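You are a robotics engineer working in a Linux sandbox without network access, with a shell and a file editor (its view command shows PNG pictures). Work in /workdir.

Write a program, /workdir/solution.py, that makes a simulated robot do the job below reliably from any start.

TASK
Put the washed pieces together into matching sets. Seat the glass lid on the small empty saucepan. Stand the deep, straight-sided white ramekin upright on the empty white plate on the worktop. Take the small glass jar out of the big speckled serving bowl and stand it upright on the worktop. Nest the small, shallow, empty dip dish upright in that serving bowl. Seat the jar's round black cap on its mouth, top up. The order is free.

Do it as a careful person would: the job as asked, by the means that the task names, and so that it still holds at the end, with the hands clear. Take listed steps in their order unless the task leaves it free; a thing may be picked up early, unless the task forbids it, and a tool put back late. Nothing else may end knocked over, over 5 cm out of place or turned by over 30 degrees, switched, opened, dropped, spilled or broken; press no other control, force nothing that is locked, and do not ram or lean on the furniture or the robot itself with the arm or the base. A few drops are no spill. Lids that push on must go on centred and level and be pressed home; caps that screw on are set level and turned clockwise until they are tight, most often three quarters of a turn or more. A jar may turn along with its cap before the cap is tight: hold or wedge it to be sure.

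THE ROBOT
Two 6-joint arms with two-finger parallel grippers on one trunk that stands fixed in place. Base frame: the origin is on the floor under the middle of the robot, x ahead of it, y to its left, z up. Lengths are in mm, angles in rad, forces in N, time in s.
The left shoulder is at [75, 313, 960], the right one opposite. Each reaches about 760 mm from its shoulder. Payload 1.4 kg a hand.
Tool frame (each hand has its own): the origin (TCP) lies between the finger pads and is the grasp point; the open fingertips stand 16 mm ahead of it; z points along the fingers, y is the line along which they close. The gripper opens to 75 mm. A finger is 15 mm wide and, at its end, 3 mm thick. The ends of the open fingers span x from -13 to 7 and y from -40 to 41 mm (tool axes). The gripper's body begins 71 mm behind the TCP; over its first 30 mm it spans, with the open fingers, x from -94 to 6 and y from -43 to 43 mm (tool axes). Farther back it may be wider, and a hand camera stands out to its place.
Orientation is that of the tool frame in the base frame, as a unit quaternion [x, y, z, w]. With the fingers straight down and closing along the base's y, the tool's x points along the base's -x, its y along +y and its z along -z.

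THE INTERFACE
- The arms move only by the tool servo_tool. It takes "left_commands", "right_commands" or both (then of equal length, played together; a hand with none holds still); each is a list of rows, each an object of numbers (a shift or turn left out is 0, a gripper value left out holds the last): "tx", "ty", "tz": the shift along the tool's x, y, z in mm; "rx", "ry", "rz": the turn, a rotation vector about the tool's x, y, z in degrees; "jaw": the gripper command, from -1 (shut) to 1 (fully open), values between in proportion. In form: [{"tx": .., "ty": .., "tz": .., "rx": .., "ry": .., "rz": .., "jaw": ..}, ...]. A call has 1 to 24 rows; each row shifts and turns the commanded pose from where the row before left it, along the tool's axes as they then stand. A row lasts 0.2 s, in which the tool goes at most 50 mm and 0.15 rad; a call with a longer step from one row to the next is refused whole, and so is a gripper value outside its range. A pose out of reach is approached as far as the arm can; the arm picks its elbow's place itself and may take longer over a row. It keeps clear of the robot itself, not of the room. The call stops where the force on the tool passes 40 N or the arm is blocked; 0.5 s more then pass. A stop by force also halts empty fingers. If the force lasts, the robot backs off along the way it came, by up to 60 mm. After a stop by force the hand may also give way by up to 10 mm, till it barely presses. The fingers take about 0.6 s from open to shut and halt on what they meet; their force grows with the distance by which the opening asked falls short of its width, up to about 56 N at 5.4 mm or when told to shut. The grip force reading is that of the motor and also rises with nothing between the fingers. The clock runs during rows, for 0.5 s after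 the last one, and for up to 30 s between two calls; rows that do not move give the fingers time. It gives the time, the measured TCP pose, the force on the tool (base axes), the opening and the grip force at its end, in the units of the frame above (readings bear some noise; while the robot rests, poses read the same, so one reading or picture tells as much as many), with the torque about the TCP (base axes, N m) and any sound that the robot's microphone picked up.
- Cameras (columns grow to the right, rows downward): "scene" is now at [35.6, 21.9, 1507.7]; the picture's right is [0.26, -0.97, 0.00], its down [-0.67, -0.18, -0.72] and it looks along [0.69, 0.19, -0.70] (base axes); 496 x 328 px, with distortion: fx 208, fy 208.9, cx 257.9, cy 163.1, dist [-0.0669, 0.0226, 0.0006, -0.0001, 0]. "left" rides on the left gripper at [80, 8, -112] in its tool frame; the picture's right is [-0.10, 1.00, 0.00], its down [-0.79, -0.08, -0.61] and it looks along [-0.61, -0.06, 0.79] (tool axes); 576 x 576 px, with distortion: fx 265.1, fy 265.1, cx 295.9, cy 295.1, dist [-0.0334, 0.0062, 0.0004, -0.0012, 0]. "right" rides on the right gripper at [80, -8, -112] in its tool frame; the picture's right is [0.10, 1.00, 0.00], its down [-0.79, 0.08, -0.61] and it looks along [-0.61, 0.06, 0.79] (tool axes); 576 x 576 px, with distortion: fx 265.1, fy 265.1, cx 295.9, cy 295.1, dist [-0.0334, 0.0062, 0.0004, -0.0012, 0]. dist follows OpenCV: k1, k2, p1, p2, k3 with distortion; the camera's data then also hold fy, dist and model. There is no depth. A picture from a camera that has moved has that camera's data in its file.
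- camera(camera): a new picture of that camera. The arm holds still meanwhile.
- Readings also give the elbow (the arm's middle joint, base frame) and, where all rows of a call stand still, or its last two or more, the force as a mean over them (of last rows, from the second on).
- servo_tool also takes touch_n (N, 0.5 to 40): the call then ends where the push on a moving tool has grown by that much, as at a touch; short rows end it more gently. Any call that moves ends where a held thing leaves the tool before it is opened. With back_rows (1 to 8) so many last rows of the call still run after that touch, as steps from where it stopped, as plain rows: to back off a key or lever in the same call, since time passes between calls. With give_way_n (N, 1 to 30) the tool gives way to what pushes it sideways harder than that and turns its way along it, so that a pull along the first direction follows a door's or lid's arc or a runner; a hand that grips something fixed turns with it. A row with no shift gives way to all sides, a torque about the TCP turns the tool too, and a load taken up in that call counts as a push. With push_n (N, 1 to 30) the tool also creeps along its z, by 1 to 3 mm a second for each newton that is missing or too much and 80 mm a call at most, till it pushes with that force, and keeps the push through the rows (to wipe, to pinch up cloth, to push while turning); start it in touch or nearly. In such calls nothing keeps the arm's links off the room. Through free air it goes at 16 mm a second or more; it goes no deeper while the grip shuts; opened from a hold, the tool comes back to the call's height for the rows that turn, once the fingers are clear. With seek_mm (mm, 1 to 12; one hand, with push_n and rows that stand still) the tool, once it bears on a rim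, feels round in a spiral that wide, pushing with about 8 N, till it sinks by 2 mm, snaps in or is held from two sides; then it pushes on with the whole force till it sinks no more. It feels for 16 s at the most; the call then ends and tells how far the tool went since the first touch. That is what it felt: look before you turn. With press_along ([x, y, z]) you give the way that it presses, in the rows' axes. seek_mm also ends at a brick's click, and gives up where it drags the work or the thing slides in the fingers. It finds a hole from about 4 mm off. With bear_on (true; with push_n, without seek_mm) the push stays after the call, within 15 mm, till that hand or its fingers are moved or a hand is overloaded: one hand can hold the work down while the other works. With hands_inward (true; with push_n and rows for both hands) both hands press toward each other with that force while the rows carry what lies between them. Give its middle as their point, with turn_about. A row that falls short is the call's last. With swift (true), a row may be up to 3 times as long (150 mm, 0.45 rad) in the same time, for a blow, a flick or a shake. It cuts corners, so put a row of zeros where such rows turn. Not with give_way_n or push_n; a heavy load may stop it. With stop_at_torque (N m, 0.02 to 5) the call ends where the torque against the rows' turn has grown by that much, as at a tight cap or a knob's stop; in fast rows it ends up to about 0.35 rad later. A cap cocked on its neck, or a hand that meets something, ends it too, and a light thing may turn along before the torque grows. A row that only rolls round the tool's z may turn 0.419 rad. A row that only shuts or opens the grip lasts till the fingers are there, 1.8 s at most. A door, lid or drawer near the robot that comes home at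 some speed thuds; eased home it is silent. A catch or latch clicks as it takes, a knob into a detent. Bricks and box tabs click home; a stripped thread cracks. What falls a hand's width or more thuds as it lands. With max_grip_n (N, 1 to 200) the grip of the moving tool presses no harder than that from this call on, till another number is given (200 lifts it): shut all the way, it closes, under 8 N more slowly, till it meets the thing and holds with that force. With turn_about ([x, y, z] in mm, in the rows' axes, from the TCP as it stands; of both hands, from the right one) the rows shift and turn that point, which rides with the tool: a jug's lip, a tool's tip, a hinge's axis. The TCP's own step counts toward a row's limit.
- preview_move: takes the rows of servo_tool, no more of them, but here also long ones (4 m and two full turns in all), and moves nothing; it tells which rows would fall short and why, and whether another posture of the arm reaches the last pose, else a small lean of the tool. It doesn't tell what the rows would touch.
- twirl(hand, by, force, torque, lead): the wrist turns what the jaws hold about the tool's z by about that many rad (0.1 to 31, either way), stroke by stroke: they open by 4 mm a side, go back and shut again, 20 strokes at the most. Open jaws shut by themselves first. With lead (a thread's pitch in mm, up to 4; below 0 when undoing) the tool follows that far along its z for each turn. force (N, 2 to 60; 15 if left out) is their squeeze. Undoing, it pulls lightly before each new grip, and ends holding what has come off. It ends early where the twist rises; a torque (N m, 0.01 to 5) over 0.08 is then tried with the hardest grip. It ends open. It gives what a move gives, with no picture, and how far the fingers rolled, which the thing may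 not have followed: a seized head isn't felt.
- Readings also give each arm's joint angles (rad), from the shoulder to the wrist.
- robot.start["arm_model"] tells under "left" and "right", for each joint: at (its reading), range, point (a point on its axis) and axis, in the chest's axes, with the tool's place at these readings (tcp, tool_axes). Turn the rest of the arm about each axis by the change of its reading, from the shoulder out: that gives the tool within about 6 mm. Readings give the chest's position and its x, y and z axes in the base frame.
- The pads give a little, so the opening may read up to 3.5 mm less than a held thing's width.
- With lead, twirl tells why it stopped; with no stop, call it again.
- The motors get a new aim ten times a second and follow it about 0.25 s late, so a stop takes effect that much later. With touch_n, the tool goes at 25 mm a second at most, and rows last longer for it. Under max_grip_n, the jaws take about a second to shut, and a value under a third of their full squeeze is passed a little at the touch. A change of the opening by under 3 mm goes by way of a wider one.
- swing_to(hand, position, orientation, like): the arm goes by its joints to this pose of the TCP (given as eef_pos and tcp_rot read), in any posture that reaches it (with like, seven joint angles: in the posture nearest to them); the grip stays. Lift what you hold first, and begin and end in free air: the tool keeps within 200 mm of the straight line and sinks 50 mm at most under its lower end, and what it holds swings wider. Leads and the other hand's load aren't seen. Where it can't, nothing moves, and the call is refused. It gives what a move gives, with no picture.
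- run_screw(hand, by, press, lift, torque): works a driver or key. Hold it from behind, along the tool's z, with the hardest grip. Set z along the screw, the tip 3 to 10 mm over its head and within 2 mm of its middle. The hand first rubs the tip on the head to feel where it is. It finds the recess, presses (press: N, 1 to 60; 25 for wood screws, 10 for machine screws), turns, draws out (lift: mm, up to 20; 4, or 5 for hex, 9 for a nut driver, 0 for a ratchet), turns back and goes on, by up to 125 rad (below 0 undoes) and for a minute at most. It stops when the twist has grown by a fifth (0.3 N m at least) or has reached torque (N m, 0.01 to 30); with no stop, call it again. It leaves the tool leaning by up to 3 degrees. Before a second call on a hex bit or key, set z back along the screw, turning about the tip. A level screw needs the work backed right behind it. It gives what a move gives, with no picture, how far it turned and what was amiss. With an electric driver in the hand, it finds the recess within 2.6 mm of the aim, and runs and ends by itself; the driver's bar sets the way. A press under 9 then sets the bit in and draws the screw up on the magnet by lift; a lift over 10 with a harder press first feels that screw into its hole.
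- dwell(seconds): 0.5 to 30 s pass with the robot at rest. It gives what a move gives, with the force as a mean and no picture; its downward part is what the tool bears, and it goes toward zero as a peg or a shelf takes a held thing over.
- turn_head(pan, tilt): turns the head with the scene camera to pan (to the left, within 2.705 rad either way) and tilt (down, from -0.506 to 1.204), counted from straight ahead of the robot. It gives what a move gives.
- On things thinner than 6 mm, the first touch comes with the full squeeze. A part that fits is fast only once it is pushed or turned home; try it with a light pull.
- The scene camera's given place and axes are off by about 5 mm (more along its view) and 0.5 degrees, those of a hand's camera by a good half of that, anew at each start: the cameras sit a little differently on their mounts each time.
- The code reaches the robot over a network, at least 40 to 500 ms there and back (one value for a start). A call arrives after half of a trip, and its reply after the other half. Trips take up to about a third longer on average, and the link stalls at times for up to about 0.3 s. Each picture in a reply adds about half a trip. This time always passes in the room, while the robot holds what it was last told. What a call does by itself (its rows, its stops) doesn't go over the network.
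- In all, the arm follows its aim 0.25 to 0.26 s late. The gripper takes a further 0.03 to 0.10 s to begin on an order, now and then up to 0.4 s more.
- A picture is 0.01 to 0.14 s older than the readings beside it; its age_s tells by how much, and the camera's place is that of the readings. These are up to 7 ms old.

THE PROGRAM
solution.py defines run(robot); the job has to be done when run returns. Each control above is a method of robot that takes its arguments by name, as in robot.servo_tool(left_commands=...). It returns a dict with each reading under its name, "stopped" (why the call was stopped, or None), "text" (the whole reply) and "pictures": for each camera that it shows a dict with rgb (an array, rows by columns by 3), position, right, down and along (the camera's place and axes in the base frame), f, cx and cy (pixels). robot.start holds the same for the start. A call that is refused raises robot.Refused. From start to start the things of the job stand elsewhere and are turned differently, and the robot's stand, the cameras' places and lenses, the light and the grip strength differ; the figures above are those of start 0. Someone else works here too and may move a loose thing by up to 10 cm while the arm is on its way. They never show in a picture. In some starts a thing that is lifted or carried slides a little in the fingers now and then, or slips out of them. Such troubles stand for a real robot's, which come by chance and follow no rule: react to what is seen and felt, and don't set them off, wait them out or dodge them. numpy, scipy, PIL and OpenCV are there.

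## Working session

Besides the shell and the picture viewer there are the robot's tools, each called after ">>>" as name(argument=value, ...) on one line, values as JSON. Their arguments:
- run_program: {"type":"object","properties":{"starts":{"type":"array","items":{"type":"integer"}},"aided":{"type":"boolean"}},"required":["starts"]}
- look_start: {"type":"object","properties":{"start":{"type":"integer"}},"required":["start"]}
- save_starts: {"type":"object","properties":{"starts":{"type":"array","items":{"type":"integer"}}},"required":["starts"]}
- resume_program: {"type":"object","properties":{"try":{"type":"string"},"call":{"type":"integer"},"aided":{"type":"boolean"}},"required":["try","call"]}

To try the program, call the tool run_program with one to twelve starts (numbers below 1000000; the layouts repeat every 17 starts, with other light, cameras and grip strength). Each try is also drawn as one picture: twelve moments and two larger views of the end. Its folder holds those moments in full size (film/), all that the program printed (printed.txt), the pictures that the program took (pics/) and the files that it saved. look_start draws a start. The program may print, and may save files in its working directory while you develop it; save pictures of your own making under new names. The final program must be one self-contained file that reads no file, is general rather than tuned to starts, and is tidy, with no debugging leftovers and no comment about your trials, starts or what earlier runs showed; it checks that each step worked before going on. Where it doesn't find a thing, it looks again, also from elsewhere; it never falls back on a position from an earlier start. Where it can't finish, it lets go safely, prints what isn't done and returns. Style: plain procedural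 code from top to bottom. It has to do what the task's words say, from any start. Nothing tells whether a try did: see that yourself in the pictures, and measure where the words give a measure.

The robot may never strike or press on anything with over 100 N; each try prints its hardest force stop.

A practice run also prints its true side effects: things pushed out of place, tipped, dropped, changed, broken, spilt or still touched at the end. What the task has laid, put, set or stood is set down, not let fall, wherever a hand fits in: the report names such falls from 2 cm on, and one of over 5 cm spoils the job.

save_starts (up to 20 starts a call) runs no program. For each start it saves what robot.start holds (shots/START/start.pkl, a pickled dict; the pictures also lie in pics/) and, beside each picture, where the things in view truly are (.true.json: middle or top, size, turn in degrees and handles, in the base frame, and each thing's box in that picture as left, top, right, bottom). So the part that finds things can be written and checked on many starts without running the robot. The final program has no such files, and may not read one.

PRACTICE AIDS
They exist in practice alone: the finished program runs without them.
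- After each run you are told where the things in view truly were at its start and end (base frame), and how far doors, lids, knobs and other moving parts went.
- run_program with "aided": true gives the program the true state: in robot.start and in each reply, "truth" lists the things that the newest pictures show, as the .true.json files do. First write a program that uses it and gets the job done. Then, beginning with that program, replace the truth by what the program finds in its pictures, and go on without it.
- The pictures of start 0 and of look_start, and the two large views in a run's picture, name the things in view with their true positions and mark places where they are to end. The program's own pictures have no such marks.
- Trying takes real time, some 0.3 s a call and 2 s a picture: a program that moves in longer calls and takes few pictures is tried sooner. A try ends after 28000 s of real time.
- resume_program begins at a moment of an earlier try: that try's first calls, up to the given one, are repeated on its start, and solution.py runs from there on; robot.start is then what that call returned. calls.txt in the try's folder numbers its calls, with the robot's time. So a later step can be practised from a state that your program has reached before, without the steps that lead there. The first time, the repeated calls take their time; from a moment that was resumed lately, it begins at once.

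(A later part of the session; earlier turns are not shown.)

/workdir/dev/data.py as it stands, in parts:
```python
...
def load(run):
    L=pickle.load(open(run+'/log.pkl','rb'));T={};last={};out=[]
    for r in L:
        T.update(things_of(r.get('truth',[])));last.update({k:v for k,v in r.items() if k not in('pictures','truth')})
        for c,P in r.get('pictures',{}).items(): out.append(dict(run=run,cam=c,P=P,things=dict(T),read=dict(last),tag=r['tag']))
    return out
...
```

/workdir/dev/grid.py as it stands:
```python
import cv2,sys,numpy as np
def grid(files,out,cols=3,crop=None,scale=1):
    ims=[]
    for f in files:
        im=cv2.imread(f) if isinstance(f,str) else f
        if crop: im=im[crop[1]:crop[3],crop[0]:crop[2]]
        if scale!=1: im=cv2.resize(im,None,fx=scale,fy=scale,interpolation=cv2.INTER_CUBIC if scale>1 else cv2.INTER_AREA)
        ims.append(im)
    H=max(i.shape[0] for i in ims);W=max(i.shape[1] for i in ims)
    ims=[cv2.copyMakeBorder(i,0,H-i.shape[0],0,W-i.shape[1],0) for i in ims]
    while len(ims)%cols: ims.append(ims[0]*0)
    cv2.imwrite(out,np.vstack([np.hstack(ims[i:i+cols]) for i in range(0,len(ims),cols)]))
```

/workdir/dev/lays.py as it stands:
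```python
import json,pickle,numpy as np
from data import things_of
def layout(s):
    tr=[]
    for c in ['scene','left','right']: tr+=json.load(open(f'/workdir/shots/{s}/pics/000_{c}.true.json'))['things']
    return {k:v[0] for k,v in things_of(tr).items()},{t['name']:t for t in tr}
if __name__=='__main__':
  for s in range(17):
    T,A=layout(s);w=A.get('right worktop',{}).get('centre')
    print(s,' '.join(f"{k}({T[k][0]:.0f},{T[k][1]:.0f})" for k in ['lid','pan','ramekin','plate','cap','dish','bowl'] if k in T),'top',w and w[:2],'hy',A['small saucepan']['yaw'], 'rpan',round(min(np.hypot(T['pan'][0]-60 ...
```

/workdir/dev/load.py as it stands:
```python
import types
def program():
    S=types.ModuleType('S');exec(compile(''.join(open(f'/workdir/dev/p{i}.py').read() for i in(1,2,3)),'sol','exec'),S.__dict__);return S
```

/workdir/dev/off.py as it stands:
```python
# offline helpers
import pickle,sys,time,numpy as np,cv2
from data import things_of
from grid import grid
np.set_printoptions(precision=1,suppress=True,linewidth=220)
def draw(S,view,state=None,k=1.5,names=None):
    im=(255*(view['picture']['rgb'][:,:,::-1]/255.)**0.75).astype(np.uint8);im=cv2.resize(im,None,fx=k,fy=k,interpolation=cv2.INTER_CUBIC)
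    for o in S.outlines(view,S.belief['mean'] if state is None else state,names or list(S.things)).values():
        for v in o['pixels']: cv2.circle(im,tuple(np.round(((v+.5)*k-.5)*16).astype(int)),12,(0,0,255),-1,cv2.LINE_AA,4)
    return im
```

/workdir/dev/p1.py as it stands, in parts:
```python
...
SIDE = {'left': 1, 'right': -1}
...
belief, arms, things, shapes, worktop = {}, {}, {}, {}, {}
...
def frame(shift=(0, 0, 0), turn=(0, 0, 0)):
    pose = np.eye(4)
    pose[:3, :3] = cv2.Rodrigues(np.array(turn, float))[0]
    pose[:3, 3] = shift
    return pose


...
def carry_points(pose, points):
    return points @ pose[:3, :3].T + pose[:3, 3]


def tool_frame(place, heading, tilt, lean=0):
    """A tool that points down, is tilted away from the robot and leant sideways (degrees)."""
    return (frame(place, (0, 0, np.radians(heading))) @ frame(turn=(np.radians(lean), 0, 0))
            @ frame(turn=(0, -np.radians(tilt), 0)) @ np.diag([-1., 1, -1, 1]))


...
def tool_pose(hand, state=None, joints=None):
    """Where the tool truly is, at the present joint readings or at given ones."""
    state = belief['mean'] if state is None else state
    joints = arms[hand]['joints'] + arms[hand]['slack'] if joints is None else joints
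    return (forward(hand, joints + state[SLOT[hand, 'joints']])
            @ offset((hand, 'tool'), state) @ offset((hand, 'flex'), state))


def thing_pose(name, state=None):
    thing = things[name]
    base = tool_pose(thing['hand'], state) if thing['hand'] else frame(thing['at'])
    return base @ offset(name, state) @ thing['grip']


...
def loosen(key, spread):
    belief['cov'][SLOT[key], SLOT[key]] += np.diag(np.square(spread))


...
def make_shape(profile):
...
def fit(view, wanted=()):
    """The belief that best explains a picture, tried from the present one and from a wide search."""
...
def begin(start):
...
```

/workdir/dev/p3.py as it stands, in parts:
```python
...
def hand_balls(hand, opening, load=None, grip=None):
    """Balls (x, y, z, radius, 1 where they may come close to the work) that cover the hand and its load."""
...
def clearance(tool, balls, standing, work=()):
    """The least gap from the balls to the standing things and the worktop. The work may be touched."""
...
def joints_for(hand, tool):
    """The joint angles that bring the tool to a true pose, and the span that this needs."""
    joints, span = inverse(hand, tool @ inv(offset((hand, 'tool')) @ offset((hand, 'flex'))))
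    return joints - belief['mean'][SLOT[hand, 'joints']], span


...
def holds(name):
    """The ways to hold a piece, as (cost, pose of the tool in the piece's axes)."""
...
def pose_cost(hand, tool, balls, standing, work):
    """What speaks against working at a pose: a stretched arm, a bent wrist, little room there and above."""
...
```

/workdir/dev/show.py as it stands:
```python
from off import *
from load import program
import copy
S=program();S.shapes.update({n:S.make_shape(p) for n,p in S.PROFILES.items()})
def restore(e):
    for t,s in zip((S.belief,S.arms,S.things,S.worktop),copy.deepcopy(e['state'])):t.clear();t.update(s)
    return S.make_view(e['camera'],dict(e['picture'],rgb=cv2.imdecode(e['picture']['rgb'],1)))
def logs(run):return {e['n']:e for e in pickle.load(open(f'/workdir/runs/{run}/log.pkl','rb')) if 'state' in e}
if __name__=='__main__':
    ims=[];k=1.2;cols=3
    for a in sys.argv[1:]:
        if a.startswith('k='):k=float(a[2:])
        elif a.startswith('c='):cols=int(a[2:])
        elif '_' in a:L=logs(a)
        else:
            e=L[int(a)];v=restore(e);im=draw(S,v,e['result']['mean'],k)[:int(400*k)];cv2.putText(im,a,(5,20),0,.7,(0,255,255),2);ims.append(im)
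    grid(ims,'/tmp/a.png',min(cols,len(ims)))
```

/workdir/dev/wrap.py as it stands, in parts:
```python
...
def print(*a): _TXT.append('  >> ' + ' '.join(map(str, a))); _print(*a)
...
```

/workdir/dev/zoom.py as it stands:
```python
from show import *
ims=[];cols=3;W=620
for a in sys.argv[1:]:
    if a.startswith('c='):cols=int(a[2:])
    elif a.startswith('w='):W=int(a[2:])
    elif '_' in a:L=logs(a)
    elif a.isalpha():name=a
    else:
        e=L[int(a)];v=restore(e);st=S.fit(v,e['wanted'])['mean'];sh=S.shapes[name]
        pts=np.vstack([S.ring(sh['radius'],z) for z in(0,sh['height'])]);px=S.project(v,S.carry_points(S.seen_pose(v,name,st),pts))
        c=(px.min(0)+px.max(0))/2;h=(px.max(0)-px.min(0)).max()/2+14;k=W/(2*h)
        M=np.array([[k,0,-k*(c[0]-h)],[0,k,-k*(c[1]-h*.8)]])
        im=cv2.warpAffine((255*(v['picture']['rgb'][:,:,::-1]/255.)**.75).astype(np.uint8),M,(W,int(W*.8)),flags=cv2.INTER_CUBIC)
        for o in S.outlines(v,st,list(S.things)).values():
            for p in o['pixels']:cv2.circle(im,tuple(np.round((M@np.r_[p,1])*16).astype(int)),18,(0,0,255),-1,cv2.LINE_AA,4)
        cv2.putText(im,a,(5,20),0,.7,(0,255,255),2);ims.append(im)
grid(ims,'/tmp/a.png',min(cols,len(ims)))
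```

```bash
cd /workdir/dev; export OMP_NUM_THREADS=1; cat > t9.py <<'EOF'
from off import *
from load import program
from scipy.spatial.distance import cdist
S=program()
d=pickle.load(open('../shots/0/start.pkl','rb'));S.begin(d)
O={'left':'right','right':'left'}
def poses(holder,f=30,mid=90,half=35,tilt=25):
    facing=-f*S.SIDE[holder]
    hold=S.tool_frame((0,0,27),facing,85)@S.frame((0,0,-4))
    g=S.holds('cap')[(tilt-15)//5][1]
    return hold,[S.frame((0,0,76),(0,0,np.radians(facing+mid*S.SIDE[holder]+h)))@g for h in np.linspace(half,-half,9)]
# hand-hand gaps
for tilt in(15,25,35):
  for op in(64,75):
    hold,_=poses('left');A=S.hand_balls('left',59);Ap=S.carry_points(hold,A[:,:3]);out=[]
    for rel in range(20,181,15):
        t=poses('left',30,rel,0,tilt)[1][0];B=S.hand_balls('right',op)
        out.append((cdist(Ap,S.carry_points(t,B[:,:3]))-A[:,3,None]-B[:,3]).min())
    print(tilt,op,np.round(out))
for dx in(-50,0,50):
    S.worktop.update(front=355+dx,right=-600)
    for y in(-200,-150,-100,-50,0,50):
        p=S.frame((355+dx+60,y,900));hold,st=poses('left')
        q,sp=S.joints_for('left',p@hold)
        c=S.pose_cost('left',p@hold,S.hand_balls('left',75),{},('worktop',))
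        g=S.clearance(p@hold,S.hand_balls('left',75),{},('worktop',))
        print(dx,y,'hold',np.round(q,2).tolist(),round(sp),round(c,1),round(g),'| turn',[(round(S.joints_for('right',p@t)[1]),np.round(S.joints_for('right',p@t)[0][3:],1).tolist(),round(S.pose_cost('right',p@t,S.hand_balls('right',64),{},()),1)) for t in(st[0],st[-1])])
EOF
python t9.py
```

```text
15 64 [18. 13. 13. 16. 19. 21. 16. 13. 14. 18. 23.]
15 75 [17. 11.  9. 12. 15. 19. 13.  9. 12. 17. 23.]
25 64 [19. 14. 13. 16. 19. 19. 17. 13. 14. 18. 24.]
25 75 [18. 13.  9. 12. 15. 15. 13.  9. 11. 17. 23.]
35 64 [12. 15. 13. 15. 14. 16. 17. 14. 13. 17. 23.]
35 75 [ 9. 11.  9. 12. 12. 11. 13. 10. 10. 16. 22.]
-50 -200 hold [-1.2, 0.69, 1.86, -0.87, 0.68, -0.07] 355 0.7 21 | turn [(402, [1.3, 0.4, -1.4], np.float64(3.3)), (360, [0.9, 0.1, -0.1], np.float64(0.0))]
-50 -150 hold [-1.16, 0.56, 2.1, -0.98, 0.63, -0.06] 309 0.6 21 | turn [(408, [1.3, 0.4, -1.3], np.float64(2.7)), (372, [0.9, -0.0, 0.0], np.float64(0.0))]
-50 -100 hold [-1.1, 0.45, 2.31, -1.08, 0.57, -0.06] 264 0.5 21 | turn [(420, [1.2, 0.4, -1.1], np.float64(2.1)), (390, [0.9, -0.1, 0.1], np.float64(0.0))]
-50 -50 hold [-1.03, 0.34, 2.5, -1.17, 0.5, -0.05] 221 0.4 21 | turn [(437, [1.2, 0.4, -1.0], np.float64(1.7)), (413, [1.0, -0.1, 0.2], np.float64(0.1))]
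-50 0 hold [-0.93, 0.23, 2.67, -1.24, 0.41, -0.04] 180 0.3 21 | turn [(459, [1.2, 0.3, -0.9], np.float64(1.4)), (441, [1.0, -0.2, 0.3], np.float64(0.2))]
-50 50 hold [-0.8, 0.13, 2.83, -1.29, 0.28, -0.02] 142 0.1 21 | turn [(485, [1.3, 0.3, -0.8], np.float64(1.6)), (472, [1.1, -0.2, 0.4], np.float64(0.3))]
0 -200 hold [-1.1, 0.75, 1.75, -0.83, 0.58, -0.06] 375 0.5 21 | turn [(439, [1.4, 0.4, -1.5], np.float64(3.5)), (393, [0.9, 0.1, -0.2], np.float64(0.0))]
0 -150 hold [-1.05, 0.62, 1.99, -0.94, 0.52, -0.05] 332 0.4 21 | turn [(445, [1.4, 0.4, -1.3], np.float64(2.9)), (405, [0.9, 0.0, -0.0], np.float64(0.0))]
0 -100 hold [-0.98, 0.51, 2.19, -1.04, 0.46, -0.04] 289 0.3 21 | turn [(456, [1.3, 0.4, -1.2], np.float64(2.4)), (421, [1.0, -0.0, 0.1], np.float64(0.0))]
0 -50 hold [-0.9, 0.41, 2.38, -1.12, 0.38, -0.03] 249 0.2 21 | turn [(472, [1.3, 0.4, -1.1], np.float64(2.0)), (443, [1.0, -0.1, 0.2], np.float64(0.1))]
0 0 hold [-0.8, 0.32, 2.54, -1.2, 0.27, -0.02] 212 0.1 21 | turn [(493, [1.4, 0.4, -1.0], np.float64(3.8)), (469, [1.1, -0.1, 0.3], np.float64(0.1))]
0 50 hold [-0.67, 0.23, 2.68, -1.25, 0.14, -0.01] 179 0.1 21 | turn [(517, [1.6, 0.3, -0.9], inf), (498, [1.2, -0.2, 0.3], np.float64(4.1))]
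50 -200 hold [-1.01, 0.82, 1.61, -0.76, 0.49, -0.05] 400 0.4 21 | turn [(479, [1.5, 0.4, -1.5], inf), (430, [1.0, 0.1, -0.2], np.float64(0.1))]
50 -150 hold [-0.95, 0.7, 1.85, -0.88, 0.43, -0.04] 358 0.3 21 | turn [(485, [1.5, 0.4, -1.4], inf), (441, [1.0, 0.0, -0.1], np.float64(0.0))]
50 -100 hold [-0.88, 0.59, 2.05, -0.98, 0.36, -0.03] 319 0.2 21 | turn [(495, [1.5, 0.4, -1.2], inf), (456, [1.0, -0.0, 0.0], np.float64(0.0))]
50 -50 hold [-0.8, 0.5, 2.23, -1.06, 0.27, -0.02] 282 0.1 21 | turn [(510, [1.6, 0.4, -1.1], inf), (476, [1.1, -0.1, 0.1], np.float64(0.0))]
50 0 hold [-0.69, 0.41, 2.38, -1.13, 0.17, -0.01] 248 0.1 21 | turn [(529, [1.7, 0.4, -1.0], inf), (500, [1.2, -0.1, 0.2], np.float64(4.9))]
50 50 hold [-0.57, 0.34, 2.51, -1.19, 0.05, -0.0] 219 0.0 21 | turn [(552, [1.6, 0.4, -1.0], inf), (528, [1.4, -0.1, 0.3], inf)]
```

```bash
cd /workdir/dev; export OMP_NUM_THREADS=1; cat >> t9.py <<'EOF'
print()
for dx in(-50,0,50):
    S.worktop.update(front=355+dx,right=-600)
    for y in(-250,-200,-150,-100,-50,0,50):
        p=S.frame((355+dx+60,y,900));hold,st=poses('left',30,82,37,30)
        print(dx,y,[(round(S.joints_for('right',p@t)[1]),np.round(S.joints_for('right',p@t)[0][3:],1).tolist(),float(round(S.pose_cost('right',p@t,S.hand_balls('right',64),{},()),1))) for t in(st[0],st[-1])])
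EOF
python t9.py | tail -21; cat t8.py; grep -h "cap\*" ../runs/011_start*/dev.txt | grep "jar\*" | sed -e 's/.*gain//' | cut -c1-170
```

```text
-50 -250 [(394, [1.4, 0.5, -1.5], 4.0), (334, [0.8, 0.1, -0.1], 0.0)]
-50 -200 [(392, [1.3, 0.5, -1.4], 3.2), (341, [0.8, -0.0, 0.1], 0.0)]
-50 -150 [(395, [1.2, 0.5, -1.2], 2.5), (355, [0.8, -0.1, 0.2], 0.1)]
-50 -100 [(405, [1.1, 0.5, -1.0], 1.9), (374, [0.8, -0.2, 0.3], 0.2)]
-50 -50 [(420, [1.1, 0.4, -0.9], 1.5), (399, [0.9, -0.2, 0.4], 0.4)]
-50 0 [(441, [1.1, 0.4, -0.8], 1.2), (428, [0.9, -0.3, 0.5], 0.5)]
-50 50 [(465, [1.1, 0.4, -0.7], 0.9), (460, [1.0, -0.3, 0.6], 0.7)]
0 -250 [(431, [1.4, 0.5, -1.5], 4.0), (366, [0.8, 0.1, -0.1], 0.0)]
0 -200 [(429, [1.3, 0.5, -1.4], 3.3), (373, [0.8, -0.0, 0.0], 0.0)]
0 -150 [(433, [1.3, 0.5, -1.2], 2.6), (386, [0.8, -0.1, 0.1], 0.0)]
0 -100 [(442, [1.2, 0.5, -1.1], 2.1), (404, [0.8, -0.1, 0.2], 0.1)]
0 -50 [(456, [1.2, 0.4, -1.0], 1.7), (427, [0.9, -0.2, 0.3], 0.2)]
0 0 [(475, [1.2, 0.4, -0.9], 1.4), (454, [1.0, -0.2, 0.4], 0.4)]
0 50 [(498, [1.3, 0.4, -0.8], 4.9), (485, [1.1, -0.3, 0.5], 0.9)]
50 -250 [(471, [1.5, 0.5, -1.5], inf), (403, [0.8, 0.1, -0.1], 0.0)]
50 -200 [(469, [1.4, 0.5, -1.4], inf), (409, [0.8, 0.0, -0.0], 0.0)]
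50 -150 [(473, [1.4, 0.5, -1.3], 2.8), (420, [0.9, -0.1, 0.1], 0.0)]
50 -100 [(481, [1.3, 0.5, -1.1], 2.4), (437, [0.9, -0.1, 0.2], 0.1)]
50 -50 [(494, [1.3, 0.5, -1.0], 4.3), (459, [1.0, -0.2, 0.3], 0.2)]
50 0 [(511, [1.4, 0.4, -0.9], inf), (484, [1.1, -0.2, 0.4], 0.6)]
50 50 [(533, [1.5, 0.4, -0.8], inf), (513, [1.3, -0.2, 0.4], inf)]
from off import *
from load import program
from lays import layout
S=program();s=10
d=pickle.load(open(f'../shots/{s}/start.pkl','rb'));S.begin(d);T=layout(s)[0];print({k:v.round() for k,v in T.items()})
S.worktop.update(front=T['bowl'][0]-630+355,right=T['bowl'][1]+125-245)
for k in('bowl','plate','pan'):S.set_standing(k,T[k])
S.set_standing('ramekin',T['plate']+(0,0,7),'plate')
for slant in((0,0),(0,-8),(0,8),(8,0),(-8,0)):
  print('slant',slant)
  for c,hold in S.holds('dish')[::2]:
    b=S.hand_balls('right',28,'dish',np.linalg.inv(hold));out=[]
    for sh in(0,12):
      best=None
      for hd in(-30,-15,0,15,30):
        x,y=(T['bowl']-S.shoulder('right'))[:2];a=np.arctan2(y,x)
        tool=S.frame(T['bowl']+(-sh*np.cos(a),-sh*np.sin(a),7),(0,0,a+np.radians(hd)))@S.frame(turn=np.radians([*slant,0]))@hold
        q,span=S.joints_for('right',S.frame((0,0,12))@tool);g=min(S.clearance(S.raised('right',tool,l),b,S.obstacles(),('bowl','worktop')) for l in(0,25,60))
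        k=min(g-3,510-span)
        if best is None or k>best[0]:best=(k,f'sh{sh} hd{hd} span {span:.0f} gap {g:.0f}')
      out.append(best[1])
    print('  tilt',round(25+20*c**.5),out)
 [-0 -0] | cap [418.8 8.1 1026.5] t0.3 err[10.8 4.1 1.8] tt1 | jar [423.6 9.8 899.9] t0.2 err[10.4 2.8 -0.1] tt0
 [-1 3] | cap [422.2 8.7 994.5] t0.5 err[10.2 3.7 0.7] tt0 | jar [423.3 9.8 899.9] t0.2 err[10.2 2.8 -0.1] tt0
 [-0 -0] | cap [425.1 10.3 994.7] t0.2 err[11.0 3.3 -0.1] tt1 | jar [423.1 9.8 899.9] t0.2 err[10.0 2.7 -0.1] tt0
 [-1 1] | cap [423.2 9.5 994.7] t0.1 err[10.2 3.5 -0.0] tt1 | jar [423.3 9.7 899.9] t0.1 err[10.2 2.7 -0.1] tt0
 [2 -0] | cap [428.3 -266.4 1023.3] t0.5 err[-2.6 -2.4 -1.5] tt1 | jar [427.7 -265.0 898.8] t0.6 err[-2.9 -1.2 -1.2] tt0
 [-0 -1] | cap [427.5 -266.9 995.0] t1.0 err[-2.4 -2.9 -1.7] tt1 | jar [427.6 -265.3 898.9] t0.7 err[-3.0 -1.6 -1.1] tt0
 [2 0] | cap [427.7 -265.3 995.5] t0.4 err[-2.3 -3.2 -1.3] tt2 | jar [427.7 -265.6 898.9] t0.7 err[-2.9 -1.9 -1.1] tt0
 [2 -0] | cap [378.6 -120.1 1025.6] t0.5 err[2.6 -0.1 -1.2] tt1 | jar [379.2 -119.5 899.5] t0.4 err[1.5 -0.4 -0.5] tt0
 [1 1] | cap [378.5 -118.4 996.5] t0.4 err[2.4 -0.4 -1.3] tt1 | jar [379.3 -119.4 899.4] t0.3 err[1.5 -0.3 -0.6] tt0
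 [1 -0] | cap [378.5 -119.2 995.4] t0.1 err[2.5 -0.2 -1.4] tt1 | jar [379.2 -119.4 899.4] t0.3 err[1.5 -0.3 -0.6] tt0
 [-0 -0] | cap [421.1 -139.5 1024.8] t0.3 err[8.0 6.5 -2.0] tt1 | jar [420.1 -136.1 899.5] t0.5 err[7.3 6.6 -0.5] tt0
 [0 1] | cap [419.2 -135.4 995.0] t0.4 err[8.3 6.6 -2.7] tt1 | jar [420.0 -136.3 899.5] t0.5 err[7.2 6.4 -0.5] tt0
 [0 -0] | cap [420.5 -136.6 996.4] t0.5 err[8.5 6.4 -3.3] tt1 | jar [420.0 -136.2 899.5] t0.4 err[7.1 6.5 -0.5] tt0
```

```bash
cd /workdir/dev; export OMP_NUM_THREADS=1; grep "cap\*" ../runs/011_start8/dev.txt | cut -c1-200; n=$(grep "cap\*" ../runs/011_start8/dev.txt | sed -e 's/^L//; s/ .*//' | tr '\n' ' '); echo $n; set -- $n; python zoom.py c=3 w=560 cap 011_start8 $2 $3 $4 $6 $8 $9
```

```text
L117 ri pick_up/look/look d1/0.2 cap* 0.82/50 gain [0] | cap [454.3 -2.0 900.0] t0.0 err[4.3 8.0 0.2] tt0
L120 ri pick_up/look/look d1/0.1 cap* 0.78/57 gain [0] | cap [454.6 -1.9 900.0] t0.0 err[4.6 8.1 0.2] tt0
L122 ri pick_up/look/look d1/0.1 cap* 0.78/62 gain [-1] | cap [454.9 -1.7 899.9] t0.1 err[4.9 8.3 0.2] tt0
L125 ri pick_up/look/look d1/0.1 cap* 0.79/46 gain [-1] | cap [453.6 0.3 933.9] t0.8 err[4.7 8.3 -0.9] tt0
L128 ri set_down/look/look d0/0.2 jar* 0.70/145 cap* 0.78/46 gain [-0 -0] | cap [421.1 -139.5 1024.8] t0.3 err[8.0 6.5 -2.0] tt1 | jar [420.1 -136.1 899.5] t0.5 err[7.3 6.6 -0.5] tt0
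L134 ri set_down/look/look d0/0.2 lid 0.18/3 jar* 0.69/139 cap* 0.81/46 gain [0 1] | cap [419.2 -135.4 995.0] t0.4 err[8.3 6.6 -2.7] tt1 | jar [420.0 -136.3 899.5] t0.5 err[7.2 6.4 -0.5] tt0
L137 ri set_down/look/look d0/0.1 lid 0.33/3 jar* 0.69/142 cap* 0.81/46 gain [0 -0] | cap [420.5 -136.6 996.4] t0.5 err[8.5 6.4 -3.3] tt1 | jar [420.0 -136.2 899.5] t0.4 err[7.1 6.5 -0.5] tt0
L144 ri set_down/look/look d0/0.1 cap* 0.78/45 gain [0] | cap [420.5 -134.0 983.5] t0.7 err[8.4 6.0 -3.2] tt2
L149 ri set_down/look/look d1/0.2 cap* 0.73/43 gain [-1] | cap [419.8 -134.1 979.4] t2.2 err[7.7 6.0 -3.4] tt12
117 120 122 125 128 134 137 144 149
```

View /tmp/a.png

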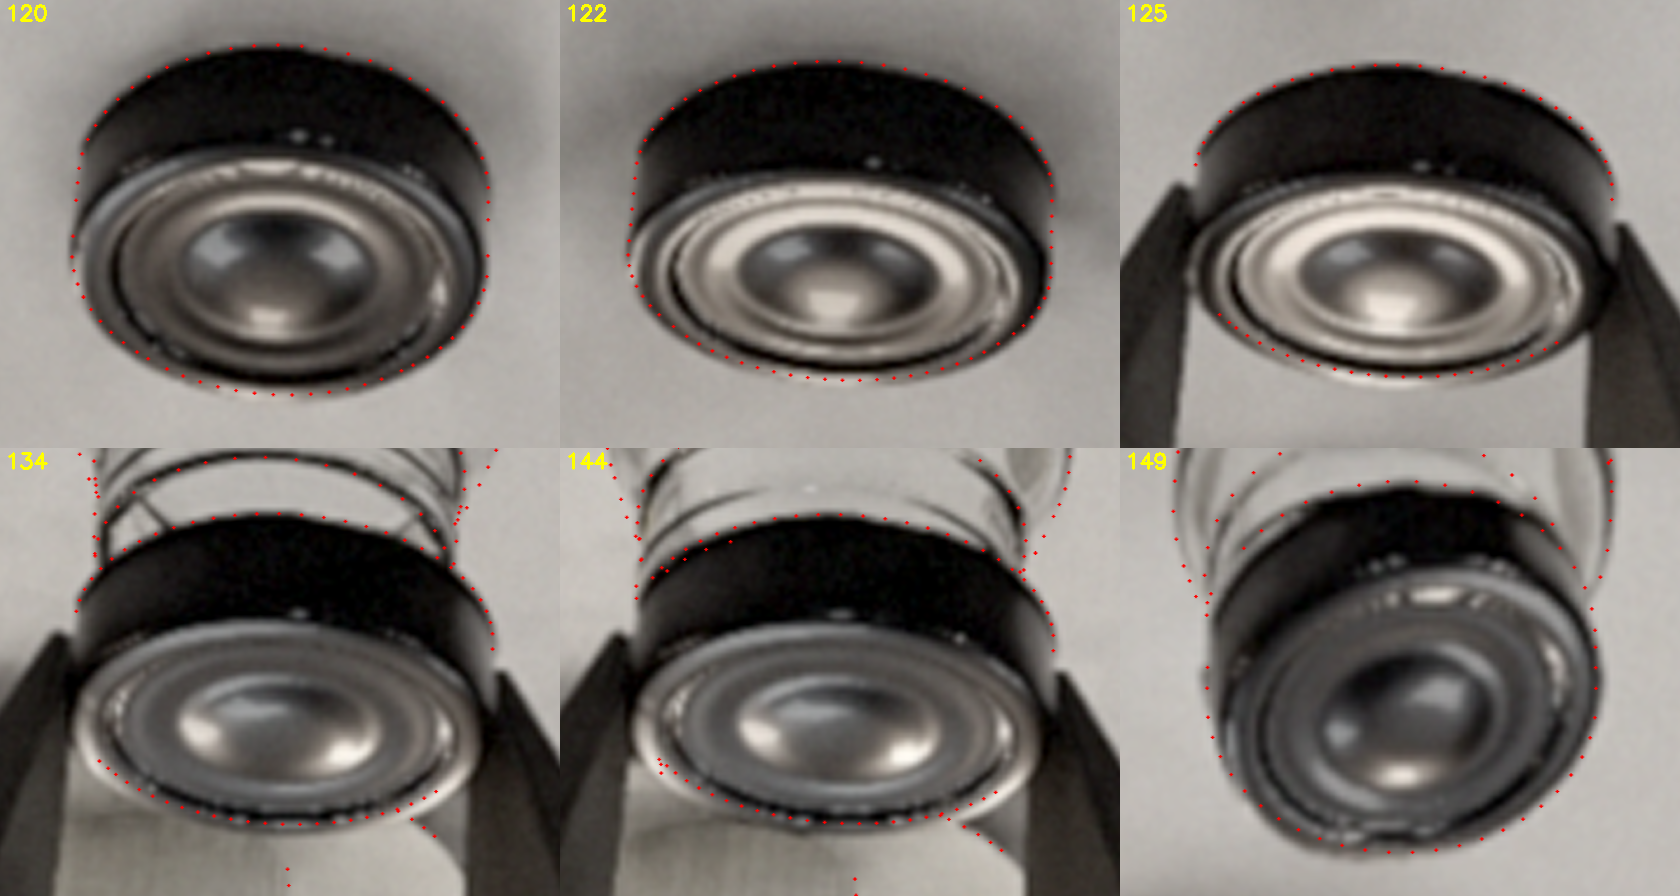

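```bash
cd /workdir/dev; export OMP_NUM_THREADS=1; cat > t10.py <<'EOF'
from show import *
import glob
runs=sys.argv[1:]
E=[(r,e) for r in runs for e in logs(r).values() if 'cap' in e['wanted'] and e['state'][2]['cap']['hand'] and 'jar' in e['true'] and e['true']['jar'][2]==e['n'] and e['true']['cap'][2]==e['n'] and 'set_down' in e['where']]
base=S.contour
def variant(prof,far):
    S.shapes['cap']=S.make_shape(prof)
    def contour(shape,eye,gap):
        p,t=base(shape,eye,gap)
        if shape is S.shapes['cap'] and not far:
            k=(p[:,2]<9)|(p[:,:2]@eye[:2]>0.3*25*np.hypot(*eye[:2]));p,t=p[k],t[k]
        return p,t
    S.contour=contour
    out={}
    for r,e in E:
        v=restore(e);S.loosen('cap',[4,4,4,.0,.0,.0]);st=S.fit(v,e['wanted'])['mean']
        c=S.carry_points(S.thing_pose('cap',st),np.array([0,0,6.5]))-e['true']['cap'][0];j=S.thing_pose('jar',st)[:3,3]+(0,0,43)-e['true']['jar'][0]
        R=S.tool_pose(e['camera'],st);h=np.arctan2(-R[0,1],R[1,1])
        out.setdefault(r,[]).append(S.frame(turn=(0,0,-h))[:3,:3]@(c-j))
    print(prof[1:4],far,' '.join(f'{np.mean(v,0)}' for v in out.values()),'sd',np.mean([np.std(v,0) for v in out.values()],0),flush=True)
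P=[(0,0,0),(25.2,0,0),(24.7,11,0),(23,12.5,0),(0,12.5,0)]
variant(P,True);variant(P,False)
variant([(0,0,0),(25.2,0,0),(24.7,11.5,1),(23,12.5,0),(0,12.5,0)],False)
variant([(0,0,0),(24.9,0,0),(24.5,11,0),(23,12.5,0),(0,12.5,0)],False)
EOF
python t10.py 011_start0 011_start3 011_start5 011_start8
```

```text
[(25.2, 0, 0), (24.7, 11, 0), (23, 12.5, 0)] True [-0.   0.7  0.8] [ 1.4 -1.5 -0.6] [ 1.1 -0.7 -0.6] [ 1.2 -0.8 -2.2] sd [0.5 0.3 0.7]
[(25.2, 0, 0), (24.7, 11, 0), (23, 12.5, 0)] False [-0.6  0.5  1.4] [ 0.1 -1.5  0.6] [ 1.2 -0.4 -0.7] [ 0.4 -0.9 -1.5] sd [0.4 0.2 0.5]
[(25.2, 0, 0), (24.7, 11.5, 1), (23, 12.5, 0)] False [-3.2  0.9  4. ] [-1.6 -1.7  2.3] [-0.4 -0.4  0.7] [-2.2 -1.1  0.9] sd [0.5 0.2 0.6]
[(24.9, 0, 0), (24.5, 11, 0), (23, 12.5, 0)] False [-1.   0.7  1.4] [-0.7 -1.6  1.1] [ 0.4 -0.5 -0.4] [-0.3 -1.  -1.2] sd [0.4 0.2 0.5]
```

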